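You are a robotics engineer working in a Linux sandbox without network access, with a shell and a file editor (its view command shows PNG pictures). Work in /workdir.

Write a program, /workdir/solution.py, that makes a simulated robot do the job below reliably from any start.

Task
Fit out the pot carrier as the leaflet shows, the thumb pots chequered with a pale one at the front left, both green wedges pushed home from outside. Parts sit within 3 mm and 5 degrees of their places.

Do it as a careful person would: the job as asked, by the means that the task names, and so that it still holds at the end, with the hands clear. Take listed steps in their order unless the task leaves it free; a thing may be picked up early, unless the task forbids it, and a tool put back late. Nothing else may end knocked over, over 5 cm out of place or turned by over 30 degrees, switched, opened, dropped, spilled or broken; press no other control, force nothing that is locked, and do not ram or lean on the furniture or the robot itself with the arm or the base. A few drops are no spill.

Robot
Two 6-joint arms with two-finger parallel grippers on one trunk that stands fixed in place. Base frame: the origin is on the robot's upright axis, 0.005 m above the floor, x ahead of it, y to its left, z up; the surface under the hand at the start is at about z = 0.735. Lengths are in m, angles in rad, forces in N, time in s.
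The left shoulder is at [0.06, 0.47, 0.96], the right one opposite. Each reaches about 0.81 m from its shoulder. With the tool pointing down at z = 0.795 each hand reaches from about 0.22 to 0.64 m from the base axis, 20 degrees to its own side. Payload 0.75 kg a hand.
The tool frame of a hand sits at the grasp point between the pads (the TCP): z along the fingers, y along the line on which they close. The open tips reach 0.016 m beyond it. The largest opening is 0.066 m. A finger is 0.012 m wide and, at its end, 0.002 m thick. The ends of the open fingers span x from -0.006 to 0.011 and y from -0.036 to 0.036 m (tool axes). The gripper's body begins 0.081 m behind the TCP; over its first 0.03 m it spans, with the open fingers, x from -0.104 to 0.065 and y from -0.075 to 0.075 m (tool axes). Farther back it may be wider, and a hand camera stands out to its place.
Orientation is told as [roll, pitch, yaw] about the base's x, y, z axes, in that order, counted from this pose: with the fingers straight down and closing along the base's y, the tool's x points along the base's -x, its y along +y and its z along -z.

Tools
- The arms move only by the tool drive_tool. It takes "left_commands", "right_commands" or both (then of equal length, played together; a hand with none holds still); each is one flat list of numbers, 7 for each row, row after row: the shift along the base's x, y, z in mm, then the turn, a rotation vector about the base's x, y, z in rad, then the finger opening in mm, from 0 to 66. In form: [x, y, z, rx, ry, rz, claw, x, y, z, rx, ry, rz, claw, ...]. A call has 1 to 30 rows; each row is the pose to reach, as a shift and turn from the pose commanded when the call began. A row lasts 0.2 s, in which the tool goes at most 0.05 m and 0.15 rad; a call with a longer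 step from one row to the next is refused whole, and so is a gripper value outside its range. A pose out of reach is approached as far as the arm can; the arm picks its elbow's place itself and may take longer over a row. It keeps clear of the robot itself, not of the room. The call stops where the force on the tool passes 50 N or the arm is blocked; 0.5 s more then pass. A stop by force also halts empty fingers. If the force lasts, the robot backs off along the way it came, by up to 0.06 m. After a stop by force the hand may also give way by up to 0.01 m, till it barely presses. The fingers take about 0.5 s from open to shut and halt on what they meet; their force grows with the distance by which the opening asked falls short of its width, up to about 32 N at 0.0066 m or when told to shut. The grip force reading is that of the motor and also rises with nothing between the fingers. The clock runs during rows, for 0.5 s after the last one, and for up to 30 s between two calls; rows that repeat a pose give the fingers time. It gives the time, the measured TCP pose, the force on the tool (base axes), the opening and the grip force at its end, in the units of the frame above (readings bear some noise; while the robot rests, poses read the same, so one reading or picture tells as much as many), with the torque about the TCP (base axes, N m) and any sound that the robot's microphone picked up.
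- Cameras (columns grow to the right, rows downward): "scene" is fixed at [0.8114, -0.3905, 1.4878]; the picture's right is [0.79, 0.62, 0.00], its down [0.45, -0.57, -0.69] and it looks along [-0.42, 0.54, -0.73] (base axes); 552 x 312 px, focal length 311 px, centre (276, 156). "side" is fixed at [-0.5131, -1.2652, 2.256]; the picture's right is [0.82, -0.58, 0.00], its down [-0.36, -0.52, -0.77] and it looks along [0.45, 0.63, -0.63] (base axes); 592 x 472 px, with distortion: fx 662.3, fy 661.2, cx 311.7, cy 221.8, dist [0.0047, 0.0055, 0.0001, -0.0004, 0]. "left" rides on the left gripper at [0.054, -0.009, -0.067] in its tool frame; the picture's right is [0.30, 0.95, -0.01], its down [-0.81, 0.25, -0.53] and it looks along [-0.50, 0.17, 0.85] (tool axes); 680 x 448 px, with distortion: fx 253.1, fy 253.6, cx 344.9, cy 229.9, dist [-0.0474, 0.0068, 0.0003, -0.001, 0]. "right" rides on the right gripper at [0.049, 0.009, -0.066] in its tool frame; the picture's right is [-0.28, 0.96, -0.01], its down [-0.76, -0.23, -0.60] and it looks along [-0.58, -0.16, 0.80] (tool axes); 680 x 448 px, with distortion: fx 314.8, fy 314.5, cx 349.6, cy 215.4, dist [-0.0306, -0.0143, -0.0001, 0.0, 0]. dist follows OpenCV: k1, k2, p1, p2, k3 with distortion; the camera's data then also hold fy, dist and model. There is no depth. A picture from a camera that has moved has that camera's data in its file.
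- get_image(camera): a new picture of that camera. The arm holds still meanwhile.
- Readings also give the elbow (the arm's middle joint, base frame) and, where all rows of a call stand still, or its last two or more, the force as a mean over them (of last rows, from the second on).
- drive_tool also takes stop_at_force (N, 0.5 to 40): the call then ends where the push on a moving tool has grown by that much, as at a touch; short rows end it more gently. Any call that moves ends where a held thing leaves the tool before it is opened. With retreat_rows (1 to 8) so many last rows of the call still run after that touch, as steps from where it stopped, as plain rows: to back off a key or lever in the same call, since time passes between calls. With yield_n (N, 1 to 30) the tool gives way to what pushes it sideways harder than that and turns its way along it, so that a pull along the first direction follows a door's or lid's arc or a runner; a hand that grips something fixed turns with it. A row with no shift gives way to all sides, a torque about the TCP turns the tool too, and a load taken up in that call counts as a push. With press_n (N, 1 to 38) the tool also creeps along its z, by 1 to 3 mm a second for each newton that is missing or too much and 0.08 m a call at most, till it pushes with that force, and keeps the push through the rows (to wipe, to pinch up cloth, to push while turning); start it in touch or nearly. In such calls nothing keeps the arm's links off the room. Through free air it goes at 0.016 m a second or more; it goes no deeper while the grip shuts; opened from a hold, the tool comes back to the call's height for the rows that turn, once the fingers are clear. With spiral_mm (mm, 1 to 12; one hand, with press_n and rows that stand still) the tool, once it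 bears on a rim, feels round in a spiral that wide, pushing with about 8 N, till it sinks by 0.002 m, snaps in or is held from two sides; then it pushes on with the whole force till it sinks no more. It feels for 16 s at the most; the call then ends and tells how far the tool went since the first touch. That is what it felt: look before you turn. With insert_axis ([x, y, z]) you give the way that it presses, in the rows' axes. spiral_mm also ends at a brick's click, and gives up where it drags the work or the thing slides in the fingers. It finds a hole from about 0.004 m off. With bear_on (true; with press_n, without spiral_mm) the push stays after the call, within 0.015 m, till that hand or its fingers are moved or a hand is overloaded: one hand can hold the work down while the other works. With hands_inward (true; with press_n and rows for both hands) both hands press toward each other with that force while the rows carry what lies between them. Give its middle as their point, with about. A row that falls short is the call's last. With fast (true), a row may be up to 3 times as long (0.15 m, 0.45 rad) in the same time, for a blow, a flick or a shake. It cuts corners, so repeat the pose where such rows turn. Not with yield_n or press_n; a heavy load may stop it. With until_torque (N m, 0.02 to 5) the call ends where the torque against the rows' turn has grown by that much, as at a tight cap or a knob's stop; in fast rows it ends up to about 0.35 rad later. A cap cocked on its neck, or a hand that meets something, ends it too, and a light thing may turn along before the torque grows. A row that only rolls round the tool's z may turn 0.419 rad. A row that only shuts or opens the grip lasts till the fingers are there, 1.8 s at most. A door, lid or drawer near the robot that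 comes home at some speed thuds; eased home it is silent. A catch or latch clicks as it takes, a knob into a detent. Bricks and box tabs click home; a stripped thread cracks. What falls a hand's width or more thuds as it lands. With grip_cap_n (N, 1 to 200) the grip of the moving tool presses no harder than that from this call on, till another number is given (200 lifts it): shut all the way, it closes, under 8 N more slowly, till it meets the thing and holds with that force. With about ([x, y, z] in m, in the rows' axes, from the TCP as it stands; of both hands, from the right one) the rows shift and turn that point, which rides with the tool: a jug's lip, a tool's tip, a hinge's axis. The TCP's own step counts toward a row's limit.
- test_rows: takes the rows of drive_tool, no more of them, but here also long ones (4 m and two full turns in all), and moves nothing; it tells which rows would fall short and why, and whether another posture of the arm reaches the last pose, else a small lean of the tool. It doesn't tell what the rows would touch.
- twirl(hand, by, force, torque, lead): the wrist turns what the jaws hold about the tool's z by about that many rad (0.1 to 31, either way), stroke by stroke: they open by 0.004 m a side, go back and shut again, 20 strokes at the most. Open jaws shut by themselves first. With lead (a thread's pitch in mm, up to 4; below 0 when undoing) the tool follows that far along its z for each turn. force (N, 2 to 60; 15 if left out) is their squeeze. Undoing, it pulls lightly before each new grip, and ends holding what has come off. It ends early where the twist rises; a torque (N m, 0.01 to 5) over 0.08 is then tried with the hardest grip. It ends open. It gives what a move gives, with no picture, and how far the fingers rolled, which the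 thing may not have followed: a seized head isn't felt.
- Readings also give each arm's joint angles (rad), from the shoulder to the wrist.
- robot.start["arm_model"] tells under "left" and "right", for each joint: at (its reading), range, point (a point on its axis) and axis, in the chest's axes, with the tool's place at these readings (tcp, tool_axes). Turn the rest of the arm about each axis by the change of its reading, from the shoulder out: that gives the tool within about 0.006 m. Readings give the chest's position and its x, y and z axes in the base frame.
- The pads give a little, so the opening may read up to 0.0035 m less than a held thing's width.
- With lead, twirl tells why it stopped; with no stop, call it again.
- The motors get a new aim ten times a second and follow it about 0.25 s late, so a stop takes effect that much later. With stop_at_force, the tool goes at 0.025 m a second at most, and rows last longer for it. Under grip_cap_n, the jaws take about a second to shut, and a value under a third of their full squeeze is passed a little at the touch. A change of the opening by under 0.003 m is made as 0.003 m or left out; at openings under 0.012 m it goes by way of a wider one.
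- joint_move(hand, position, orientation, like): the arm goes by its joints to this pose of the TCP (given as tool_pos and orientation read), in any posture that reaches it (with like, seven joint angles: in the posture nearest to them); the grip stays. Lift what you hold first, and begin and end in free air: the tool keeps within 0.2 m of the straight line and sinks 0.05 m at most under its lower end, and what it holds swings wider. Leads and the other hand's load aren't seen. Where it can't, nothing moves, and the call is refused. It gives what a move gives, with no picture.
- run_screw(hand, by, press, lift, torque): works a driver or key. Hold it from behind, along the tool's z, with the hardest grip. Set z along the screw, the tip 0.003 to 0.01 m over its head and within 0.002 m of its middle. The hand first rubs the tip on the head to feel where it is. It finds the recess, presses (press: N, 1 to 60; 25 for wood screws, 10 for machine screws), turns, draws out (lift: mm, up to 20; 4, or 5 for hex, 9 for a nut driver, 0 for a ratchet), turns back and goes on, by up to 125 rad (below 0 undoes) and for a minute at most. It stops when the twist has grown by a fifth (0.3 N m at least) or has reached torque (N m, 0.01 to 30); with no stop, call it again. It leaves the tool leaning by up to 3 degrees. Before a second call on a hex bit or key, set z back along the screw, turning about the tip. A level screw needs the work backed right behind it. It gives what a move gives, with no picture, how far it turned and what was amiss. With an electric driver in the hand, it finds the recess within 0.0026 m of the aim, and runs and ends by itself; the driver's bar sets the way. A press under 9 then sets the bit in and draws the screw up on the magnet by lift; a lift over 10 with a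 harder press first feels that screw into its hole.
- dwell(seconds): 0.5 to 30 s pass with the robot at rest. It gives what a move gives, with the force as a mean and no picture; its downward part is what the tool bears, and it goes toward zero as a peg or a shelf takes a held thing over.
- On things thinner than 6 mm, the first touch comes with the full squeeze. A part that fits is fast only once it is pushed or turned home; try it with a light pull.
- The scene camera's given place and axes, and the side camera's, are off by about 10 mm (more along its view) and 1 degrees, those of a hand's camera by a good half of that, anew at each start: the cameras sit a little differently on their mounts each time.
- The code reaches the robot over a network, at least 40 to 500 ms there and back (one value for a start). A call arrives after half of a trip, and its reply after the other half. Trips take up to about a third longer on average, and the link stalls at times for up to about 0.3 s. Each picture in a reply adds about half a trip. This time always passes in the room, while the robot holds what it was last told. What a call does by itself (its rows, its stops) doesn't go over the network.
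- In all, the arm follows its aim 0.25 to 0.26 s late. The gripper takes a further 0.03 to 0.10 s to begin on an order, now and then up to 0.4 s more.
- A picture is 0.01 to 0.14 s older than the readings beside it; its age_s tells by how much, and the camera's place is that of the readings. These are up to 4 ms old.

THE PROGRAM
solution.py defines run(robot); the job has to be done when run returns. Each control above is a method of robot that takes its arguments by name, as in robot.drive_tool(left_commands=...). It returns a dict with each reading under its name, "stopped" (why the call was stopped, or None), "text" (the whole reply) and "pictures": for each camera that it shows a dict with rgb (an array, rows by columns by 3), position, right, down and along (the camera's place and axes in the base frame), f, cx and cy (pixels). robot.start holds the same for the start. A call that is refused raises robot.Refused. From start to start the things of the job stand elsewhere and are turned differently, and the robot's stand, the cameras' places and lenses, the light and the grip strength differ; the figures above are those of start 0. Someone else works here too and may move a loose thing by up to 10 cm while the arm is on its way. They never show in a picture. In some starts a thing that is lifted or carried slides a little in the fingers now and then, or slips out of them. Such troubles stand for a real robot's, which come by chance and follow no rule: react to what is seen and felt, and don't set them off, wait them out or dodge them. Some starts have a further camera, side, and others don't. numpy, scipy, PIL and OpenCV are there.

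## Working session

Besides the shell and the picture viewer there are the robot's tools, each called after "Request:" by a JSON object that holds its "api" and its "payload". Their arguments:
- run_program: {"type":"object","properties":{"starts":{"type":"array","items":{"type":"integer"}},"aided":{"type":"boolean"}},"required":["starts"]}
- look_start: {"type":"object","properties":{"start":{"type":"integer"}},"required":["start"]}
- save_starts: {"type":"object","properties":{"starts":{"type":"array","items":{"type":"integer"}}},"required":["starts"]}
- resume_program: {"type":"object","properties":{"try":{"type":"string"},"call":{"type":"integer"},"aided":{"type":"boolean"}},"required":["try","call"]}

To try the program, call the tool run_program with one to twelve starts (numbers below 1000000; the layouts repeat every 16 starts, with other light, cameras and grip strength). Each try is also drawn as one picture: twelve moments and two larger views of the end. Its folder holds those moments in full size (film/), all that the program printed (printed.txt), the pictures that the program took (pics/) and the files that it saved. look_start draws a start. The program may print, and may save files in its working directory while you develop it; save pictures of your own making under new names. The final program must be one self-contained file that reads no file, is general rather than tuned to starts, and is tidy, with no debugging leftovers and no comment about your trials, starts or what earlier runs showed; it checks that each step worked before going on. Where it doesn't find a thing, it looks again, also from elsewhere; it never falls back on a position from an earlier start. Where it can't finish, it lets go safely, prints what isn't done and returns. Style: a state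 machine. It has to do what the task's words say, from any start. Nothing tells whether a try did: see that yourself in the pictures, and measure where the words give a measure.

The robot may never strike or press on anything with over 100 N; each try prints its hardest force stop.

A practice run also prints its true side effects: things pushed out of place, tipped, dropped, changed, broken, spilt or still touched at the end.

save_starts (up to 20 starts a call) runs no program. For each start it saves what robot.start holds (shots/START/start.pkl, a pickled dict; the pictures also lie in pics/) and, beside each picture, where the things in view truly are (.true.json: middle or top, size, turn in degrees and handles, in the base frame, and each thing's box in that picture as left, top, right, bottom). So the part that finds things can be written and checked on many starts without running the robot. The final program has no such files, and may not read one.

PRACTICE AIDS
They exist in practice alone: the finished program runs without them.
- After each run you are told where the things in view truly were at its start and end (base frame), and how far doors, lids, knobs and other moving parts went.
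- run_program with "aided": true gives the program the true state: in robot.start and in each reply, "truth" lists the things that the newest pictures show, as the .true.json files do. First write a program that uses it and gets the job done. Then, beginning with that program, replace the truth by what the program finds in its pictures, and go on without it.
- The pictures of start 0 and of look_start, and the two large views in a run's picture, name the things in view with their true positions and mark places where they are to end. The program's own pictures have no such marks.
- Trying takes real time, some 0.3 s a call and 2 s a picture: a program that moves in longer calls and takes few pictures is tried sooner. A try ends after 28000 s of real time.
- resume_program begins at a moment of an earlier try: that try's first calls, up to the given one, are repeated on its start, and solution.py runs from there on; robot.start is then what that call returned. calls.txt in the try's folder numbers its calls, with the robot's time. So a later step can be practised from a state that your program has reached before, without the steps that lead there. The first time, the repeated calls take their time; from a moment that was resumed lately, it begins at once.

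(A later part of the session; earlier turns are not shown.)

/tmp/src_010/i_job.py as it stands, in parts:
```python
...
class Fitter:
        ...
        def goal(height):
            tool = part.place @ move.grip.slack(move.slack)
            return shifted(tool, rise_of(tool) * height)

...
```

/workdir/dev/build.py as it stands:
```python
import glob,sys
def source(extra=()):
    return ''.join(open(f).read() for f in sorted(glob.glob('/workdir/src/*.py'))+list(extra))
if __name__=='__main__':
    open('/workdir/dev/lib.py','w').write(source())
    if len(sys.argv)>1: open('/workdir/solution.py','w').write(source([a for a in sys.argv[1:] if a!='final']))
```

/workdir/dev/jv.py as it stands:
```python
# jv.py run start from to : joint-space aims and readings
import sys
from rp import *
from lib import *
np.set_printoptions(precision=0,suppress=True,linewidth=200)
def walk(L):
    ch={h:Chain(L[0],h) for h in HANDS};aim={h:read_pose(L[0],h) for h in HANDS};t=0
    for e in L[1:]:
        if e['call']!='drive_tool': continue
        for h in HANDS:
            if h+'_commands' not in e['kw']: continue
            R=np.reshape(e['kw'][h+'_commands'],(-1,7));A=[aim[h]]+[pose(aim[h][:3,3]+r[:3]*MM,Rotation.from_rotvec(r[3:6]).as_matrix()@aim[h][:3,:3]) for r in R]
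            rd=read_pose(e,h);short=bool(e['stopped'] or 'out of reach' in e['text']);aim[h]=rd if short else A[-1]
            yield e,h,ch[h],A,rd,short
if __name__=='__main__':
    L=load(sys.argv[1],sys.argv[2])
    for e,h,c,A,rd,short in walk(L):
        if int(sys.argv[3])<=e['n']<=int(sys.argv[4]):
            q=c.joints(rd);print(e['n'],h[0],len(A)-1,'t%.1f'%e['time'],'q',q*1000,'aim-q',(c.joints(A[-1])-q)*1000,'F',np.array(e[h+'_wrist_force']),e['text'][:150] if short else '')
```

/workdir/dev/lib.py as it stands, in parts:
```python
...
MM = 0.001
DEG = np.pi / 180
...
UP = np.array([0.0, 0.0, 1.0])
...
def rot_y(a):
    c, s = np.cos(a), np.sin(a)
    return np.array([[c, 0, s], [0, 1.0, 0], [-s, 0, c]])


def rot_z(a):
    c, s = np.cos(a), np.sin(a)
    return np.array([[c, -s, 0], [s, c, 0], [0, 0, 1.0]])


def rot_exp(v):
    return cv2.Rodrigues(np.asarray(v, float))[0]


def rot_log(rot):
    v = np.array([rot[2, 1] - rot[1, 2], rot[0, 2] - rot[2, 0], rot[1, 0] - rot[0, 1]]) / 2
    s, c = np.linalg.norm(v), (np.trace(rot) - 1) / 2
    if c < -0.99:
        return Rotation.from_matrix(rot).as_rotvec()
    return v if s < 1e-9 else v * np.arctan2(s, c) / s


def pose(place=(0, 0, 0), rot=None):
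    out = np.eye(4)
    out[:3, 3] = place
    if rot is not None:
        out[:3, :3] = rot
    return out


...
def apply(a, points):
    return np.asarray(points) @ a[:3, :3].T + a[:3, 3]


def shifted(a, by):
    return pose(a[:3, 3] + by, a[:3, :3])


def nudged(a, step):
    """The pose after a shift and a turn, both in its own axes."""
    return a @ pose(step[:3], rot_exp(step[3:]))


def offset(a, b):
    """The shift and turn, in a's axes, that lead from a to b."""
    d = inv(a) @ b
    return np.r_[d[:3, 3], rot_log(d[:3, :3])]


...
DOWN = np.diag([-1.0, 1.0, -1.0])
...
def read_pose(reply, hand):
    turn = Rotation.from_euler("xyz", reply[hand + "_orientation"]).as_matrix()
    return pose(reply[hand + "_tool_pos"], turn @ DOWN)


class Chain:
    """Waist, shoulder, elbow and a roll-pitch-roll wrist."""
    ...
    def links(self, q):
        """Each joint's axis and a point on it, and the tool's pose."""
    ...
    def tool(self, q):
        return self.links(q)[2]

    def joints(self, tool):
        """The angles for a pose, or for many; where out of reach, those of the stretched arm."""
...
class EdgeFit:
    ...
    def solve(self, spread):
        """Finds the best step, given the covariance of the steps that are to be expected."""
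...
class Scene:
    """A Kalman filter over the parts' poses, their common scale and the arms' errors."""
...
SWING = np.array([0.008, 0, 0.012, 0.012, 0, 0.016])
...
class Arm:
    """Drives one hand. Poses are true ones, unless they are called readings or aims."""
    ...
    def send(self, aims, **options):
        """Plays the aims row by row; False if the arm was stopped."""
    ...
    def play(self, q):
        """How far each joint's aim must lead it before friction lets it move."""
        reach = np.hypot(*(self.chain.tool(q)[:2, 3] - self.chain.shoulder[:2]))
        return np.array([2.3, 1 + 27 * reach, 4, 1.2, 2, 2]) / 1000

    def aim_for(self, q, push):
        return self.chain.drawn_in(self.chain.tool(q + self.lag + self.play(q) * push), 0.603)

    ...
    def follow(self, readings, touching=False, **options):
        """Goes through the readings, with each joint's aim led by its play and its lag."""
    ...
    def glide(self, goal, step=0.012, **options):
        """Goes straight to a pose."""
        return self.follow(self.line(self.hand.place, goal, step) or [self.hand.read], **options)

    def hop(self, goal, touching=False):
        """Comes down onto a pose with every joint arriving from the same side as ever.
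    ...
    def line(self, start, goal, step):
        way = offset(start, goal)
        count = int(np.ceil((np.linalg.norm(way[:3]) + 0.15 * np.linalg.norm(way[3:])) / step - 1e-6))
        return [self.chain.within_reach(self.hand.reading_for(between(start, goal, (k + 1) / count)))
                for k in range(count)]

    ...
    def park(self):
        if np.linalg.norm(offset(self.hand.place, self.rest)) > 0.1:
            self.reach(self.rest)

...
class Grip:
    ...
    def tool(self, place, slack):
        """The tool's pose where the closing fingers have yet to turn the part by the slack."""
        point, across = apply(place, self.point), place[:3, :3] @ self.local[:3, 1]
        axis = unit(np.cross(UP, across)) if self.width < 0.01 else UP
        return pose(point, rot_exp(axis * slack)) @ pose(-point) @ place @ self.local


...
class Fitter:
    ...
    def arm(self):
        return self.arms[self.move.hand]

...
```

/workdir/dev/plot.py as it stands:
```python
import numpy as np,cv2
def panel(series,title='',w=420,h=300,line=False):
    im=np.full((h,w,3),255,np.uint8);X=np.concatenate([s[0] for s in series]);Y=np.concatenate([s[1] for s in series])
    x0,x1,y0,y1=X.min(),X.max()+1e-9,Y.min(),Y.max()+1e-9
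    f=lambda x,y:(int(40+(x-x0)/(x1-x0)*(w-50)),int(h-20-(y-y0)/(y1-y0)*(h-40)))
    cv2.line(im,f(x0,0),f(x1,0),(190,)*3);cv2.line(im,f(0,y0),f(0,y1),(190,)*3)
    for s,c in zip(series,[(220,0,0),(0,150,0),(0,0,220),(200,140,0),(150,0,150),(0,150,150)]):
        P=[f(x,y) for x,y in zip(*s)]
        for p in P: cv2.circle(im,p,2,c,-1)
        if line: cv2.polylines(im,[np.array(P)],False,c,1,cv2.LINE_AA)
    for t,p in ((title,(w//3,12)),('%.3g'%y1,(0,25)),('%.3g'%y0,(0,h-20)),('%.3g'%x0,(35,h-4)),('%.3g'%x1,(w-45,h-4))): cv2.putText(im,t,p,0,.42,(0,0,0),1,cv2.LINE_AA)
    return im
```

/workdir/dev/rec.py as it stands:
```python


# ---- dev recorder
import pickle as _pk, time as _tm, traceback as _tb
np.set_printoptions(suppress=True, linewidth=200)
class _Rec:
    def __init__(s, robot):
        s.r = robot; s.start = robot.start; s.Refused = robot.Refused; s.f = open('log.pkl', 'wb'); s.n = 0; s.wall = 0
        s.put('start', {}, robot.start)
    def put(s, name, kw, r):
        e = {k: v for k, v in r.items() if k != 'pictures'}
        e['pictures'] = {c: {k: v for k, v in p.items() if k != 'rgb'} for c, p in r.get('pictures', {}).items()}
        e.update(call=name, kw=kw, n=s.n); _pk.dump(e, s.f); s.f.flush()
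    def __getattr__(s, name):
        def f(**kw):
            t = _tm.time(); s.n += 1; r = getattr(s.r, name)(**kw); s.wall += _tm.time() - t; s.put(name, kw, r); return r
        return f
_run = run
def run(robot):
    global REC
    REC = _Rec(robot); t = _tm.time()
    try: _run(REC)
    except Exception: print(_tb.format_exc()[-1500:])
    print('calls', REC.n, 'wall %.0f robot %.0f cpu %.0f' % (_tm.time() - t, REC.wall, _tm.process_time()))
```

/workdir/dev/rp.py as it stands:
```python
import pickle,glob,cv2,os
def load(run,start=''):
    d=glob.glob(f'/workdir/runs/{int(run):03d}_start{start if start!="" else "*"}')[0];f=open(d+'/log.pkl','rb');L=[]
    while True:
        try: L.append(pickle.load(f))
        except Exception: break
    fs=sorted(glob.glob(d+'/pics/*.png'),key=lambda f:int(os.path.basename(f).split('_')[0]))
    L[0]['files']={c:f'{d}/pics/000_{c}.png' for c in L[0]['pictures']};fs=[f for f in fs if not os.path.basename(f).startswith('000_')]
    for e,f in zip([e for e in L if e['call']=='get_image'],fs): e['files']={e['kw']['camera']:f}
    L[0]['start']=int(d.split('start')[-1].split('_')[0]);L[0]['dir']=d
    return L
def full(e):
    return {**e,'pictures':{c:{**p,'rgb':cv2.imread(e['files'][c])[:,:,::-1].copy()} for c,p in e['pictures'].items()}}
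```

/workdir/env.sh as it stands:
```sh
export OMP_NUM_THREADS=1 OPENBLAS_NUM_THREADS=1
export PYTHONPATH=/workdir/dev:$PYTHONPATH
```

Request:
{"api": "run_program", "payload": {"starts": [37,38], "aided": true}}

```text
start 37: the program ran to its end; ended at 322 s after 171 calls; force stops 0; side effects: none; picture: runs/015_start37/film.png
truly, at the start (base frame, m): pot carrier middle [0.515, 0.149, 0.824], turned -98.0 degrees; long divider middle [0.512, 0.335, 0.765], turned -6.0 degrees; black sign middle [0.355, 0.418, 0.778], turned -96.0 degrees; short divider middle [0.609, 0.156, 0.761], turned -98.0 degrees; short divider middle [0.698, 0.359, 0.761], turned -115.0 degrees; short divider middle [0.546, 0.512, 0.761], turned 166.0 degrees; pale thumb pot middle [0.324, -0.107, 0.78], turned -98.0 degrees; dark thumb pot middle [0.572, -0.104, 0.78], turned -74.0 degrees; dark thumb pot middle [0.388, -0.176, 0.78], turned 62.0 degrees; pale thumb pot middle [0.4, -0.092, 0.78], turned -104.0 degrees; pale thumb pot middle [0.498, -0.059, 0.78], turned -127.0 degrees; dark thumb pot middle [0.504, -0.19, 0.78], turned -83.0 degrees; dark thumb pot middle [0.58, -0.208, 0.78], turned -123.0 degrees; pale thumb pot middle [0.398, -0.268, 0.78], turned -107.0 degrees; carrier handle middle [0.403, 0.132, 0.752], turned -95.0 degrees; locking wedge middle [0.319, 0.183, 0.75], turned -106.0 degrees
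truly, at the end (base frame, m): pot carrier middle [0.515, 0.149, 0.824], turned -98.0 degrees; long divider middle [0.512, 0.335, 0.765], turned -6.0 degrees; black sign middle [0.355, 0.418, 0.778], turned -96.0 degrees; short divider middle [0.609, 0.156, 0.761], turned -98.0 degrees; short divider middle [0.698, 0.359, 0.761], turned -115.0 degrees; short divider middle [0.546, 0.512, 0.761], turned 166.0 degrees; pale thumb pot middle [0.324, -0.107, 0.78], turned -98.0 degrees; dark thumb pot middle [0.572, -0.104, 0.78], turned -74.0 degrees; dark thumb pot middle [0.388, -0.176, 0.78], turned 62.0 degrees; pale thumb pot middle [0.4, -0.092, 0.78], turned -104.0 degrees; pale thumb pot middle [0.498, -0.059, 0.78], turned -127.0 degrees; dark thumb pot middle [0.504, -0.19, 0.78], turned -83.0 degrees; dark thumb pot middle [0.58, -0.208, 0.78], turned -123.0 degrees; pale thumb pot middle [0.398, -0.268, 0.78], turned -107.0 degrees; carrier handle middle [0.403, 0.132, 0.752], turned -95.0 degrees; locking wedge middle [0.319, 0.183, 0.75], turned -106.0 degrees
0 hover sd [1.  1.5 1.2] dip [-0.3  0.1 -8.7] sd [0.5 0.4 0.6]
1 hover sd [0.6 1.9 1. ] dip [-0.5 -0.2 -9.7] sd [0.5 0.6 0.6]
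2 hover sd [0.7 1.1 0.9] dip [-0.3 -0.3 -9.1] sd [0.6 0.4 0.8]
3 hover sd [1.  1.7 1.2] dip [-0.   0.  -0.2] sd [0.  0.1 0.2]
4 hover sd [0.7 1.6 1. ] dip [-0.7 -0.6 -2.8] sd [0.5 0.6 1.3]
5 hover sd [0.8 0.9 1.1] dip [ 0.  -0.2 -9.2] sd [0.5 0.2 0.8]
6 hover sd [0.8 1.4 1.2] dip [-0.1 -0.1 -1.7] sd [0.5 0.2 0.5]
None time: 322.3
left_tool_pos: [0.5494, 0.1515, 0.927]
left_orientation: [-0.004, -0.345, -0.598]
left_wrist_force: [1.4, -1.3, 1.6]
left_ft_torque: [0.11, 0.07, 0.0]
left_finger_gap: 0.0522
left_finger_f

start 38: the program ran to its end; ended at 369 s after 171 calls; force stops 0; side effects: none; picture: runs/015_start38/film.png
truly, at the start (base frame, m): pot carrier middle [0.563, 0.171, 0.82], turned -71.0 degrees; long divider middle [0.517, 0.353, 0.764], turned 0.0 degrees; black sign middle [0.352, 0.421, 0.776], turned -90.0 degrees; short divider middle [0.517, 0.398, 0.764], turned 0.0 degrees; short divider middle [0.517, 0.443, 0.764], turned 0.0 degrees; short divider middle [0.663, 0.475, 0.76], turned 110.0 degrees; pale thumb pot middle [0.508, -0.21, 0.778], turned -94.0 degrees; dark thumb pot middle [0.365, -0.069, 0.778], turned -102.0 degrees; dark thumb pot middle [0.54, -0.054, 0.778], turned -141.0 degrees; pale thumb pot middle [0.367, -0.157, 0.778], turned -85.0 degrees; pale thumb pot middle [0.432, -0.173, 0.778], turned -71.0 degrees; dark thumb pot middle [0.633, -0.025, 0.778], turned 88.0 degrees; dark thumb pot middle [0.623, -0.209, 0.778], turned -76.0 degrees; pale thumb pot middle [0.453, -0.073, 0.778], turned -86.0 degrees; carrier handle middle [0.402, 0.157, 0.751], turned -98.0 degrees; locking wedge middle [0.33, 0.149, 0.749], turned -118.0 degrees
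truly, at the end (base frame, m): pot carrier middle [0.563, 0.171, 0.82], turned -71.0 degrees; long divider middle [0.517, 0.353, 0.764], turned 0.0 degrees; black sign middle [0.352, 0.421, 0.776], turned -90.0 degrees; short divider middle [0.517, 0.398, 0.764], turned 0.0 degrees; short divider middle [0.517, 0.443, 0.764], turned 0.0 degrees; short divider middle [0.663, 0.475, 0.76], turned 110.0 degrees; pale thumb pot middle [0.508, -0.21, 0.778], turned -94.0 degrees; dark thumb pot middle [0.365, -0.069, 0.778], turned -102.0 degrees; dark thumb pot middle [0.54, -0.054, 0.778], turned -141.0 degrees; pale thumb pot middle [0.367, -0.157, 0.778], turned -85.0 degrees; pale thumb pot middle [0.432, -0.173, 0.778], turned -71.0 degrees; dark thumb pot middle [0.633, -0.025, 0.778], turned 88.0 degrees; dark thumb pot middle [0.623, -0.209, 0.778], turned -76.0 degrees; pale thumb pot middle [0.453, -0.073, 0.778], turned -86.0 degrees; carrier handle middle [0.402, 0.157, 0.751], turned -98.0 degrees; locking wedge middle [0.33, 0.149, 0.749], turned -118.0 degrees
0 hover sd [0.4 0.6 0.7] dip [-0.3 -0.1 -9.1] sd [0.3 0.2 0.5]
1 hover sd [0.3 0.3 0.3] dip [-0.  -0.1 -9.7] sd [0.4 0.3 0.5]
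2 hover sd [0.3 0.5 0.5] dip [-0.2 -0.  -9.2] sd [0.2 0.2 0.5]
3 hover sd [0.5 0.8 0.5] dip [ 0.  -0.  -0.3] sd [0.1 0.1 0.5]
4 hover sd [0.3 0.5 0.8] dip [-0.7 -0.3 -2.6] sd [0.7 0.4 1.6]
5 hover sd [0.4 0.7 0.4] dip [-0.1 -0.  -9.3] sd [0.5 0.2 0.6]
6 hover sd [0.5 0.5 0.6] dip [-0.2 -0.1 -1.6] sd [0.2 0.2 0.5]
None time: 368.4
left_tool_pos: [0.5485, 0.1499, 0.9278]
left_orientation: [0.0, -0.347, -0.601]
left_wrist_force: [-0.8, 0.7, 2.2]
left_ft_torque: [0.09, 0.07, -0.03]
left_finger_gap: 0.0519
left_finger_f
```

```bash
cd /workdir && . env.sh && cd dev && python3 - <<'E'
from jv import *
from plot import *
rows=[]
for s in (37,38):
    L=load(15,s);D=[(c.joints(A[-1])*1000,c.joints(rd)*1000) for e,h,c,A,rd,sh in walk(L) if h=='left' and len(A)==10 and e['n']<146][3:]
    A,Q=(np.array([d[k] for d in D]) for k in (0,1));m=Q.mean(0)
    rows.append(np.hstack([panel([(A[:,j]-A[:,j].mean(),Q[:,j]-m[j])],'%d q%d'%(s,j+1),260,240,True) for j in range(6)]))
    print(s,np.std(A-Q,axis=0).round(1).tolist(),np.std(Q,axis=0).round(1).tolist())
cv2.imwrite('/workdir/v/a.png',np.vstack(rows))
E
```

```text
Traceback (most recent call last):
  File "<stdin>", line 5, in <module>
  File "/workdir/dev/rp.py", line 3, in load
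    d=glob.glob(f'/workdir/runs/{int(run):03d}_start{start if start!="" else "*"}')[0];f=open(d+'/log.pkl','rb');L=[]
                                                                                         ~~~~^^^^^^^^^^^^^^^^^^^
FileNotFoundError: [Errno 2] No such file or directory: '/workdir/runs/015_start37/log.pkl'
```

View /workdir/v/a.png

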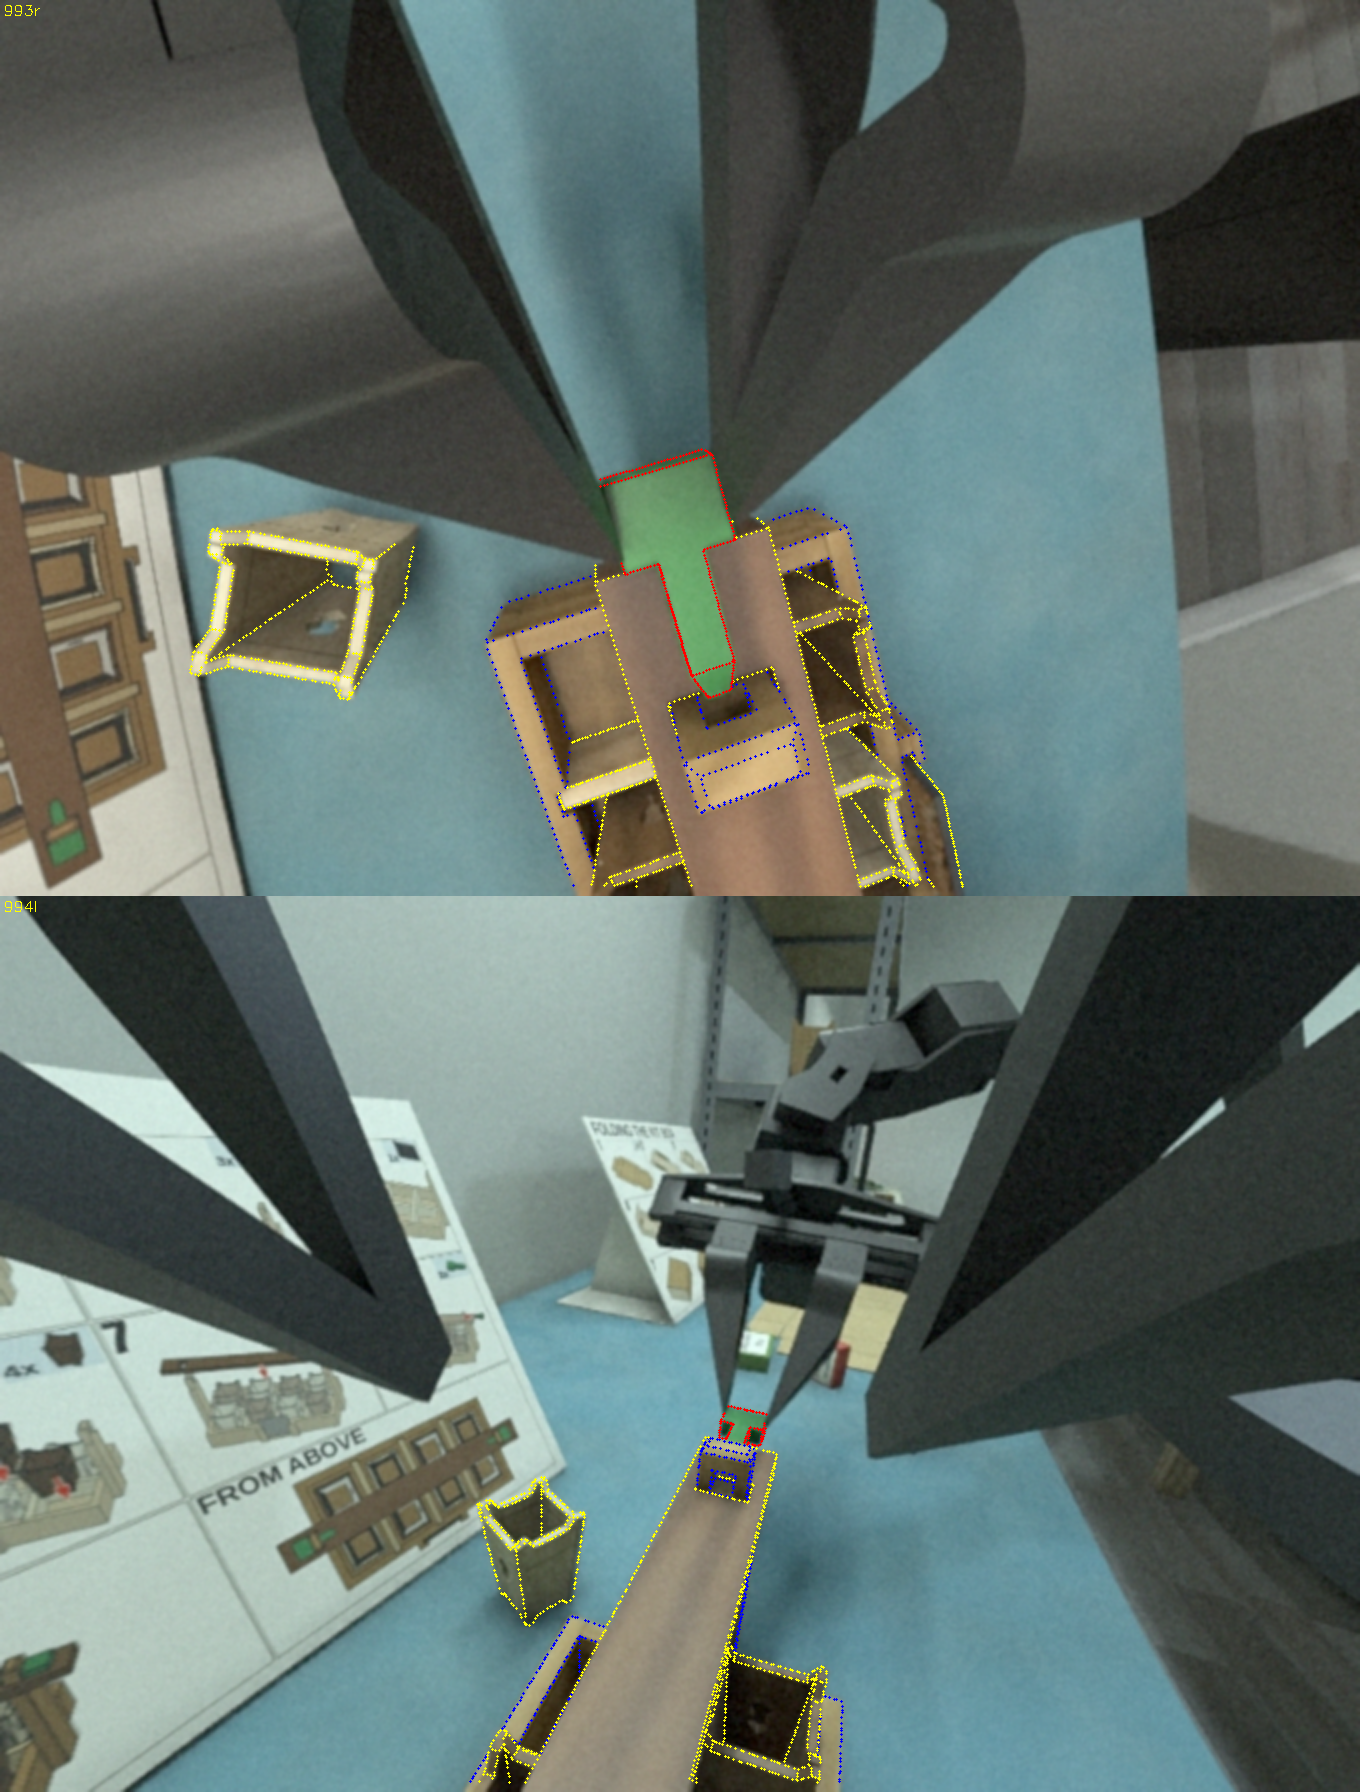

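```bash
cd /workdir && . env.sh && cd dev && python3 - <<'E'
from jv import *
from plot import *
import pickle
rows=[]
for s in (37,38):
    out,T=pickle.load(open(f'/workdir/runs/015_start{s}/dip.pkl','rb'));st=pickle.load(open(f'/workdir/shots/{s%16}/start.pkl','rb'));c=Chain(st,'left')
    aim=out[0][1].copy();D=[]
    for k,r in T[:144]:
        x=np.reshape(k['left_commands'],(-1,7));aim=pose(aim[:3,3]+x[-1,:3]*MM,rot_exp(x[-1,3:6])@aim[:3,:3]);D.append((c.joints(aim)*1000,c.joints(read_pose(r,'left'))*1000))
    A,Q=(np.array([d[k] for d in D[6::2]]) for k in (0,1));m=Q.mean(0)
    rows.append(np.hstack([panel([(A[:,j]-A[:,j].mean(),Q[:,j]-m[j])],'%d q%d'%(s,j+1),230,200,True) for j in range(6)]))
    print(s,np.std(A-Q,axis=0).round(1).tolist(),np.std(Q,axis=0).round(1).tolist(),[round(np.corrcoef((A-Q)[1:,j],(A-Q)[:-1,j])[0,1],2) for j in range(6)])
cv2.imwrite('/workdir/v/b.png',np.vstack(rows))
E
```

```text
37 [2.1, 3.3, 6.1, 2.3, 4.7, 3.6] [2.9, 4.1, 7.8, 3.1, 6.2, 4.6] [np.float64(-0.05), np.float64(0.1), np.float64(0.08), np.float64(-0.02), np.float64(0.02), np.float64(0.1)]
38 [1.0, 2.2, 4.4, 1.9, 3.7, 2.5] [1.3, 2.6, 5.1, 2.4, 4.5, 3.0] [np.float64(-0.0), np.float64(0.16), np.float64(0.17), np.float64(0.02), np.float64(0.05), np.float64(0.28)]
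```

View /workdir/v/b.png

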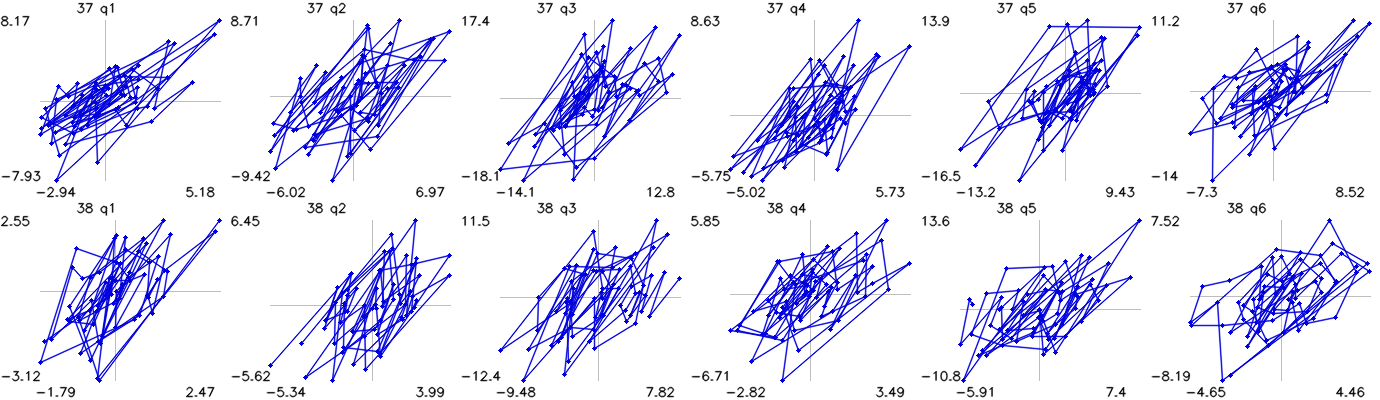

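```bash
cd /workdir && . env.sh
cat > dev/x_creep.py <<'E'

def run(robot):
    import pickle
    scene = Scene(robot.start); arms = {h.name: Arm(robot, scene, h) for h in scene.hands.values()}
    arms['right'].park(); arm = arms['left']; ch = arm.chain; H = arm.hand; out = []; rnd = np.random.default_rng(1)
    base = pose((0.55, 0.15, 0.94), rot_z(-0.6) @ rot_y(-0.35) @ DOWN); arm.follow(arm.line(H.place, shifted(base, UP * .03), 0.04)); arm.glide(base)
    Z = rot_z(ch.joints(base)[0]); P = lambda T: apply(T, (0, 0, .04))
    err = lambda g: np.r_[(P(H.read) - P(g)) @ Z / MM, rot_log(H.read[:3, :3] @ g[:3, :3].T) @ Z / MM]
    arm.hop(base); arm.hop(base)
    N = 6
    for rep in range(9):
        for v in range(N):
            arm.hop(base); goal = nudged(base, np.r_[rnd.normal(0, 0.7 * MM, 3), rnd.normal(0, 0.2 * DEG, 3)]); E = [err(goal)]
            side = np.sign(ch.joints(shifted(base, -UP * .005)) - ch.joints(base)) * (0, 1, 1, 0, 1, 0) - (1, 0, 0, 1, 0, 1)
            for k in range(4):
                dz = 7 if k == 3 else (3, 0, 3, 0, 2, 0)[v]; goal = shifted(goal, -UP * dz * MM); q = H.q
                if v < 3: dq = ch.joints(goal) - q
                else:
                    T = shifted(H.read, -UP * dz * MM); dq = ch.joints(T) - q; ax, pts, _ = ch.links(q + dq)
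                    J = np.c_[np.cross(ax, P(T) - pts)[:, :2], ax[:, 2]][3:].T
                    if k < 3: dq[3:] += np.linalg.solve(J, np.r_[(P(goal) - P(T))[:2], rot_log(goal[:3, :3] @ T[:3, :3].T)[2]])
                new = np.clip(side + dq / 0.0008, -1, 1) if v not in (2, 5) else side
                arm.send([ch.tool(ch.joints(arm.aim) + dq + (new - side) * arm.play(q))] * 2); side = new; E.append(err(goal))
            out.append((v, E))
    pickle.dump(out, open('creep.pkl', 'wb'))
    for v in range(N):
        E = np.array([e for w, e in out if w == v]); print(v, *np.sqrt((E ** 2).mean(0))[:, [0, 1, 5]].round(1))
E
python3 dev/build.py dev/x_creep.py dev/rec.py
```

```text
(no output)
```

Request:
{"api": "run_program", "payload": {"starts": [37,34], "aided": true}}

```text
start 37: the program ran to its end; ended at 370 s after 275 calls; force stops 0; side effects: none; picture: runs/016_start37/film.png
truly, at the start (base frame, m): pot carrier middle [0.515, 0.149, 0.824], turned -98.0 degrees; long divider middle [0.512, 0.335, 0.765], turned -6.0 degrees; black sign middle [0.355, 0.418, 0.778], turned -96.0 degrees; short divider middle [0.609, 0.156, 0.761], turned -98.0 degrees; short divider middle [0.698, 0.359, 0.761], turned -115.0 degrees; short divider middle [0.546, 0.512, 0.761], turned 166.0 degrees; pale thumb pot middle [0.324, -0.107, 0.78], turned -98.0 degrees; dark thumb pot middle [0.572, -0.104, 0.78], turned -74.0 degrees; dark thumb pot middle [0.388, -0.176, 0.78], turned 62.0 degrees; pale thumb pot middle [0.4, -0.092, 0.78], turned -104.0 degrees; pale thumb pot middle [0.498, -0.059, 0.78], turned -127.0 degrees; dark thumb pot middle [0.504, -0.19, 0.78], turned -83.0 degrees; dark thumb pot middle [0.58, -0.208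, 0.78], turned -123.0 degrees; pale thumb pot middle [0.398, -0.268, 0.78], turned -107.0 degrees; carrier handle middle [0.403, 0.132, 0.752], turned -95.0 degrees; locking wedge middle [0.319, 0.183, 0.75], turned -106.0 degrees
truly, at the end (base frame, m): pot carrier middle [0.515, 0.149, 0.824], turned -98.0 degrees; long divider middle [0.512, 0.335, 0.765], turned -6.0 degrees; black sign middle [0.355, 0.418, 0.778], turned -96.0 degrees; short divider middle [0.609, 0.156, 0.761], turned -98.0 degrees; short divider middle [0.698, 0.359, 0.761], turned -115.0 degrees; short divider middle [0.546, 0.512, 0.761], turned 166.0 degrees; pale thumb pot middle [0.324, -0.107, 0.78], turned -98.0 degrees; dark thumb pot middle [0.572, -0.104, 0.78], turned -74.0 degrees; dark thumb pot middle [0.388, -0.176, 0.78], turned 62.0 degrees; pale thumb pot middle [0.4, -0.092, 0.78], turned -104.0 degrees; pale thumb pot middle [0.498, -0.059, 0.78], turned -127.0 degrees; dark thumb pot middle [0.504, -0.19, 0.78], turned -83.0 degrees; dark thumb pot middle [0.58, -0.208, 0.78], turned -123.0 degrees; pale thumb pot middle [0.398, -0.268, 0.78], turned -107.0 degrees; carrier handle middle [0.403, 0.132, 0.752], turned -95.0 degrees; locking wedge middle [0.319, 0.183, 0.75], turned -106.0 degrees
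0 [1.2 1.6 3.6] [1.2 0.9 2.4] [0.8 0.6 2.9] [1.4 1.2 3.2] [0.6 0.9 3.9]
1 [0.9 1.2 3. ] [0.7 1.9 2.8] [0.9 0.9 2.2] [1.4 0.7 2.3] [0.8 0.5 3.2]
2 [1.  2.  2.6] [0.7 0.9 1.7] [0.7 1.  1.5] [0.5 0.9 2.6] [1.4 0.7 2.8]
3 [1.1 1.1 5.8] [0.8 0.8 2.5] [0.7 0.7 2.4] [0.6 0.9 3.2] [0.9 1.  3.8]
4 [1.2 1.1 4.4] [0.7 0.8 3.1] [0.7 0.6 2.2] [0.6 0.7 3.6] [0.6 0.8 3.5]
5 [1.3 1.  4.3] [1.  0.8 2.9] [0.8 1.1 3.8] [0.8 0.3 2.1] [1.  0.4 2.6]
calls 275 wall 203 robot 202 cpu 2

start 34: the program ran to its end; ended at 369 s after 275 calls; force stops 0; side effects: none; picture: runs/016_start34/film.png
truly, at the start (base frame, m): pot carrier middle [0.471, 0.221, 0.825], turned -118.0 degrees; long divider middle [0.45, 0.425, 0.767], turned -7.0 degrees; black sign middle [0.294, 0.512, 0.78], turned -97.0 degrees; short divider middle [0.393, 0.476, 0.766], turned 176.0 degrees; short divider middle [0.615, 0.488, 0.763], turned -145.0 degrees; short divider middle [0.381, 0.587, 0.763], turned 114.0 degrees; pale thumb pot middle [0.554, -0.124, 0.782], turned -104.0 degrees; dark thumb pot middle [0.244, -0.094, 0.782], turned -140.0 degrees; dark thumb pot middle [0.347, -0.032, 0.782], turned -96.0 degrees; pale thumb pot middle [0.327, -0.11, 0.782], turned 168.0 degrees; pale thumb pot middle [0.409, -0.037, 0.782], turned -98.0 degrees; dark thumb pot middle [0.351, 0.036, 0.782], turned -110.0 degrees; dark thumb pot middle [0.246, 0.006, 0.782], turned -74.0 degrees; pale thumb pot middle [0.517, 0.051, 0.782], turned -83.0 degrees; carrier handle middle [0.325, 0.226, 0.754], turned -99.0 degrees; locking wedge middle [0.267, 0.285, 0.753], turned -94.0 degrees
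truly, at the end (base frame, m): pot carrier middle [0.471, 0.221, 0.825], turned -118.0 degrees; long divider middle [0.45, 0.425, 0.767], turned -7.0 degrees; black sign middle [0.294, 0.512, 0.78], turned -97.0 degrees; short divider middle [0.393, 0.476, 0.766], turned 176.0 degrees; short divider middle [0.615, 0.488, 0.763], turned -145.0 degrees; short divider middle [0.381, 0.587, 0.763], turned 114.0 degrees; pale thumb pot middle [0.554, -0.124, 0.782], turned -104.0 degrees; dark thumb pot middle [0.244, -0.094, 0.782], turned -140.0 degrees; dark thumb pot middle [0.347, -0.032, 0.782], turned -96.0 degrees; pale thumb pot middle [0.327, -0.11, 0.782], turned 168.0 degrees; pale thumb pot middle [0.409, -0.037, 0.782], turned -98.0 degrees; dark thumb pot middle [0.351, 0.036, 0.782], turned -110.0 degrees; dark thumb pot middle [0.246, 0.006, 0.782], turned -74.0 degrees; pale thumb pot middle [0.517, 0.051, 0.782], turned -83.0 degrees; carrier handle middle [0.325, 0.226, 0.754], turned -99.0 degrees; locking wedge middle [0.267, 0.285, 0.753], turned -94.0 degrees
0 [0.5 1.3 3.9] [0.7 1.  4.4] [1.1 1.1 3.2] [0.7 0.4 1.8] [1.1 0.6 2.6]
1 [0.9 1.5 5.3] [0.5 1.  2.3] [1.3 0.9 3.6] [1.2 0.6 3.6] [1.2 0.9 3.6]
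2 [1.  1.4 3.6] [0.5 1.  2.9] [1.  1.  3.6] [0.7 0.9 2.8] [0.9 1.1 3.6]
3 [1.1 1.  4.3] [0.8 0.5 2.8] [1.  0.6 3.3] [0.9 0.3 3.7] [1.2 0.3 3.3]
4 [0.5 1.  3.8] [0.6 1.  2.4] [0.6 0.6 1.8] [0.7 0.7 4.2] [1.  0.7 4.6]
5 [0.9 1.4 4.7] [0.9 0.7 3. ] [0.6 1.  3.2] [0.7 0.9 3.6] [1.1 0.8 3.4]
calls 275 wall 210 robot 209 cpu 2
```

```bash
cd /workdir && . env.sh && cd dev && python3 - <<'E'
from jv import *
np.set_printoptions(precision=1,suppress=True,linewidth=200,sign=' ',floatmode='fixed')
L=load(16,37);W=[(e,c.joints(A[0])*1000,c.joints(A[-1])*1000,c.joints(rd)*1000,A,rd) for e,h,c,A,rd,sh in walk(L) if h=='left'][4:]
for rep in range(4):
  for v in (4,5):
    i=(rep*6+v)*5
    for k in range(i+1,i+4): print(v,'daim',(W[k][2]-W[k][1])[3:],'dq',W[k][3]-W[k-1][3],'dpos',(W[k][4][-1]-W[k][4][0])[:3,3]*1000,(W[k][5]-W[k-1][5])[:3,3]*1000)
E
```

```text
4 daim [ -7.9 -16.8   9.3] dq [  0.8   6.3   4.9  -9.0 -21.8  11.1] dpos [ 1.0 -2.3 -1.2] [ 1.8 -2.4 -3.9]
4 daim [-1.5 -2.5 -8.2] dq [ 0.3  5.2  0.6 -0.9  3.1 -7.7] dpos [-0.6  0.1 -2.2] [-0.7  0.5 -3.5]
4 daim [-1.6 -7.8  8.1] dq [-0.6  0.9 -2.4 -1.7  0.6  5.0] dpos [ 0.2 -0.4 -1.9] [ 0.0 -0.8  0.3]
5 daim [-5.7  7.0  7.6] dq [ 0.4  6.2 -1.5 -7.1  6.5 10.4] dpos [-1.7 -0.1 -0.5] [-1.4 -0.3 -3.5]
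5 daim [ 0.3  0.7 -2.3] dq [ 0.0  0.0  0.0  0.0  0.0  0.0] dpos [-0.1  0.1 -0.0] [ 0.0  0.0  0.0]
5 daim [ 0.3  0.7 -2.3] dq [ 0.0  0.0  0.0  0.0  0.0  0.0] dpos [-0.1  0.1 -0.0] [ 0.0  0.0  0.0]
4 daim [-3.9  2.3 -0.9] dq [-1.2  2.4 11.2 -8.4 -1.5  0.2] dpos [-1.7  0.3 -2.6] [-3.2 -0.5 -5.4]
4 daim [ 10.2 -13.7  -2.9] dq [ 0.6  0.1  0.5  2.2 -7.6  1.4] dpos [ 2.2  0.7 -1.4] [ 1.5 -0.1  0.3]
4 daim [ 4.0 -5.0 -3.4] dq [ -0.9  -0.5   6.5   2.9 -10.1  -3.1] dpos [ 0.3  0.6 -2.0] [ 0.3 -0.2 -1.4]
5 daim [ 0.0  3.7 -1.8] dq [-0.1 -0.7  9.6  0.9 -3.9 -2.3] dpos [-0.6  0.4 -0.3] [-1.2  0.9 -2.8]
5 daim [-0.7 -3.7  0.5] dq [-0.5  0.1  0.2 -2.5 -0.2  1.7] dpos [ 0.5 -0.5  0.3] [-0.4 -0.6 -0.1]
5 daim [ 3.2 -3.8 -1.9] dq [ 0.0  0.0  0.0  0.0  0.0  0.0] dpos [ 0.9  0.1  0.3] [ 0.0  0.0  0.0]
4 daim [ 2.8 -8.4 12.6] dq [ 0.8  6.0 -0.7 -4.4 -5.2 18.0] dpos [ 0.7  0.1 -1.8] [ 0.7 -0.8 -2.9]
4 daim [  3.9  -3.8 -12.1] dq [ 0.1  0.9  7.9  6.4 -3.0 -9.5] dpos [ 0.1  0.8 -2.1] [-0.5  1.7 -3.2]
4 daim [ -5.8 -10.7   5.7] dq [-1.0  1.9  3.0  2.5 -9.0 -2.2] dpos [ 0.2 -1.4 -1.7] [ 0.7 -0.6 -1.6]
5 daim [-2.4 -6.7 -7.9] dq [-0.1  5.3 -1.6 -4.3  0.5 -6.5] dpos [ 0.8 -1.0  0.5] [-0.3 -0.8 -2.5]
5 daim [ 2.3 -6.5 -1.6] dq [  0.0   2.6   1.1   5.6 -14.8 -11.1] dpos [ 1.2 -0.3  0.5] [ 2.6 -0.5 -0.9]
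5 daim [-3.3  6.2  9.6] dq [ 0.3 -0.9  8.2 -3.2  1.7 12.2] dpos [-1.3  0.2 -0.4] [-2.1  0.9 -2.6]
4 daim [10.9 -7.2 -8.6] dq [ 0.6  2.5  0.6  3.7 -2.1 -7.8] dpos [ 1.3  1.4 -1.9] [ 0.7  0.7 -1.5]
4 daim [ 3.2 -6.4  0.3] dq [ -0.3   5.5   5.6   4.7 -11.2   0.3] dpos [ 0.4  0.4 -1.9] [ 0.9  0.2 -4.5]
4 daim [-1.7 -3.5 -0.8] dq [  0.4  -2.4  14.8  -0.1 -11.4   0.4] dpos [-0.5 -0.0 -2.2] [-1.0  0.9 -3.2]
5 daim [-6.7  5.8  7.2] dq [-0.3  1.6  2.1 -2.6 -1.7  4.8] dpos [-1.6 -0.4 -0.4] [-0.5 -0.4 -1.6]
5 daim [-3.4  4.5  2.1] dq [ -0.8   0.8   3.4 -14.2   5.3   8.8] dpos [-1.0 -0.0 -0.3] [-3.1 -1.5 -2.0]
5 daim [12.8 -5.0 -7.8] dq [ 0.6  0.4 -1.0 12.3  2.1 -8.1] dpos [ 2.0  1.4  0.3] [ 1.2  2.2 -0.1]
```

```bash
cd /workdir && . env.sh && cd dev && python3 - <<'E'
from jv import *
import pickle
np.set_printoptions(precision=1,suppress=True,linewidth=200,sign=' ',floatmode='fixed')
for s in (37,38):
    out,T=pickle.load(open(f'/workdir/runs/015_start{s}/dip.pkl','rb'));c=Chain(pickle.load(open(f'/workdir/shots/{s%16}/start.pkl','rb')),'left')
    for v in range(7):
        D=np.array([c.joints(b)-c.joints(a) for w,a,b in out if w==v])[1:]*1000
        print(s,v,D.mean(0),D.std(0))
out=pickle.load(open('/workdir/runs/014_start37/hop.pkl','rb'))
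for v in range(8):
    D=np.array([c.joints(b)-c.joints(a) for w,a,b in out if w==v])[1:]*1000;print('hop',v,D.std(0))
L=load(16,37);W=[(e,c.joints(A[0])*1000,c.joints(A[-1])*1000,c.joints(rd)*1000,A,rd) for e,h,c,A,rd,sh in walk(L) if h=='left'][4:]
R=[(np.linalg.norm((W[k][4][-1]-W[k][4][0])[:3,3])*1000,np.linalg.norm(offset(W[k][4][0],W[k][4][-1])[3:])*1000,np.abs(W[k][3]-W[k-1][3]).max()) for k in range(1,len(W)) if k%5]
print(*[np.array(r) for r in sorted(R)[:22]])
E
```

```text
37 0 [  0.1   6.1  18.7   0.0 -24.1   0.0] [ 0.9  2.1  4.4  0.7  3.0  1.3]
37 1 [ -0.2   6.7  20.7  -0.2 -26.0  -0.2] [ 1.3  2.6  5.1  1.3  3.9  2.3]
37 2 [ -0.6   5.7  21.1  -0.0 -27.0  -0.6] [ 0.7  2.5  3.6  0.8  1.7  1.3]
37 3 [ 0.0  0.3 -0.1  0.0  0.1 -0.0] [ 0.2  0.6  0.9  0.1  1.0  0.2]
37 4 [-0.4  3.4  2.2 -1.6 -0.5 -0.5] [ 0.7  2.9  2.9  2.6  4.8  1.1]
37 5 [ -0.1   6.8  19.3  -0.7 -26.4   0.4] [ 0.4  2.3  4.2  1.0  2.7  0.8]
37 6 [-0.0  1.1  3.5 -0.4 -4.1  0.2] [ 0.4  1.4  2.6  0.7  2.2  0.6]
38 0 [  0.0   5.7  20.9  -0.8 -26.7   0.7] [ 0.5  1.7  2.4  1.0  1.8  0.9]
38 1 [ -0.3   7.9  19.1  -0.0 -26.4  -0.0] [ 0.5  1.5  2.4  0.2  1.3  0.6]
38 2 [ -0.1   6.0  20.7  -0.1 -26.9   0.2] [ 0.4  1.5  2.6  0.2  2.2  0.4]
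38 3 [-0.1  0.4  0.2  0.0 -0.4 -0.1] [ 0.2  0.6  0.6  0.1  0.7  0.3]
38 4 [-0.2  3.0  2.2 -1.2 -0.5 -0.5] [ 0.6  2.5  2.9  2.2  4.5  1.7]
38 5 [  0.2   7.0  19.4  -0.9 -26.3   0.8] [ 0.6  2.3  4.2  1.2  2.7  1.0]
38 6 [-0.2  0.9  3.9  0.2 -4.2 -0.4] [ 0.3  1.6  2.4  0.3  1.9  0.7]
hop 0 [ 2.3  3.5  5.6  1.6  3.5  1.9]
hop 1 [ 1.3  1.9  4.1  2.1  3.9  1.6]
hop 2 [ 1.4  3.2  3.3  1.8  3.3  2.8]
hop 3 [ 1.3  3.6  3.8  2.4  3.3  3.4]
hop 4 [ 1.8  2.9  4.1  2.3  3.9  3.6]
hop 5 [ 1.2  3.1  5.7  2.1  4.1  3.1]
hop 6 [ 1.3  5.1  6.0  1.6  4.2  2.4]
hop 7 [ 0.0  0.0  0.1  0.0  0.1  0.0]
[ 0.1  3.3  2.6] [ 0.1  2.2  0.0] [ 0.1  2.2  0.0] [ 0.3  6.2  0.0] [ 0.4  2.1  2.2] [ 0.5  2.3  2.5] [ 0.6  5.1  6.7] [ 0.6  4.0  2.5] [  0.6   9.3  19.8] [  0.6   6.0  19.1] [ 0.6  7.1  2.6] [ 0.7  3.5  2.4] [ 0.7  7.7  1.0] [ 0.7  3.7  9.0] [ 0.7  4.2  9.6] [ 0.7  4.0  5.8] [ 0.8  3.8  2.5] [  0.9   4.7  10.1] [ 0.9  6.7  5.7] [ 0.9  4.7  0.0] [ 0.9  5.1  8.8] [ 1.0  5.4  2.7]
```

```bash
cd /workdir && . env.sh
cat > dev/x_creep.py <<'E'

def run(robot):
    import pickle
    scene = Scene(robot.start); arms = {h.name: Arm(robot, scene, h) for h in scene.hands.values()}
    arms['right'].park(); arm = arms['left']; ch = arm.chain; H = arm.hand; out = []; rnd = np.random.default_rng(1)
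    base = pose((0.55, 0.15, 0.94), rot_z(-0.6) @ rot_y(-0.35) @ DOWN); arm.follow(arm.line(H.place, shifted(base, UP * .03), 0.04)); arm.glide(base)
    Z = rot_z(ch.joints(base)[0]); P = lambda T: apply(T, (0, 0, .04))
    err = lambda g: np.r_[(P(H.read) - P(g)) @ Z / MM, rot_log(H.read[:3, :3] @ g[:3, :3].T) @ Z / MM]
    arm.hop(base); arm.hop(base)
    N = 7
    for v in range(N):
        for rep in range(25):
            goal = nudged(base, np.r_[rnd.normal(0, 0.6 * MM, 3), rnd.normal(0, 0.15 * DEG, 3) * (v < 4)])
            if v == 0: arm.hop(goal, True)
            elif v < 4:
                Hs = np.array((13, 13, 13, 13, 10, 7, 4, 2, 0.)); Q = np.array([ch.joints(shifted(goal, UP * h * MM)) for h in Hs]); down = np.sign(Q[-1] - Q[0]) * (0, 1, 1, 0, 1, 0)
                Q += np.outer(Hs / 13, SWING * (1, 1, .5, 0)[v])
                arm.send([arm.aim_for(q, down if k > 1 else -down) for k, q in enumerate(Q)])
            else:
                if rep == 0: arm.hop(base, True); a0 = arm.aim.copy()
                a = shifted(a0, (goal - base)[:3, 3]); Hs = np.array({4: (30, 30, 20, 10, 5, 2, 0.), 5: (30, 30, 20, 10, 5, 2, 0.), 6: (30, 30, 10, 0.)}[v])
                arm.send([shifted(a, Z @ (0, h / 5 * (v != 5), h) * MM) for h in Hs])
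            e = err(goal); out.append((v, e, e))
            if v in (1, 4) and rep > 4:
                m = np.mean([o[1] for o in out if o[0] == v], 0); d = Z @ np.r_[(m - e)[:2], -7] * MM; arm.send([shifted(arm.aim, d)]); out[-1] = (v, e, err(goal))
    pickle.dump(out, open('creep.pkl', 'wb'))
    for v in range(N):
        print(v, *[np.array([o[k] for o in out if o[0] == v])[5 if k == 2 else 1:].std(0).round(1) for k in ((1, 2) if v in (1, 4) else (1,))])
E
python3 dev/build.py dev/x_creep.py dev/rec.py
```

```text
(no output)
```

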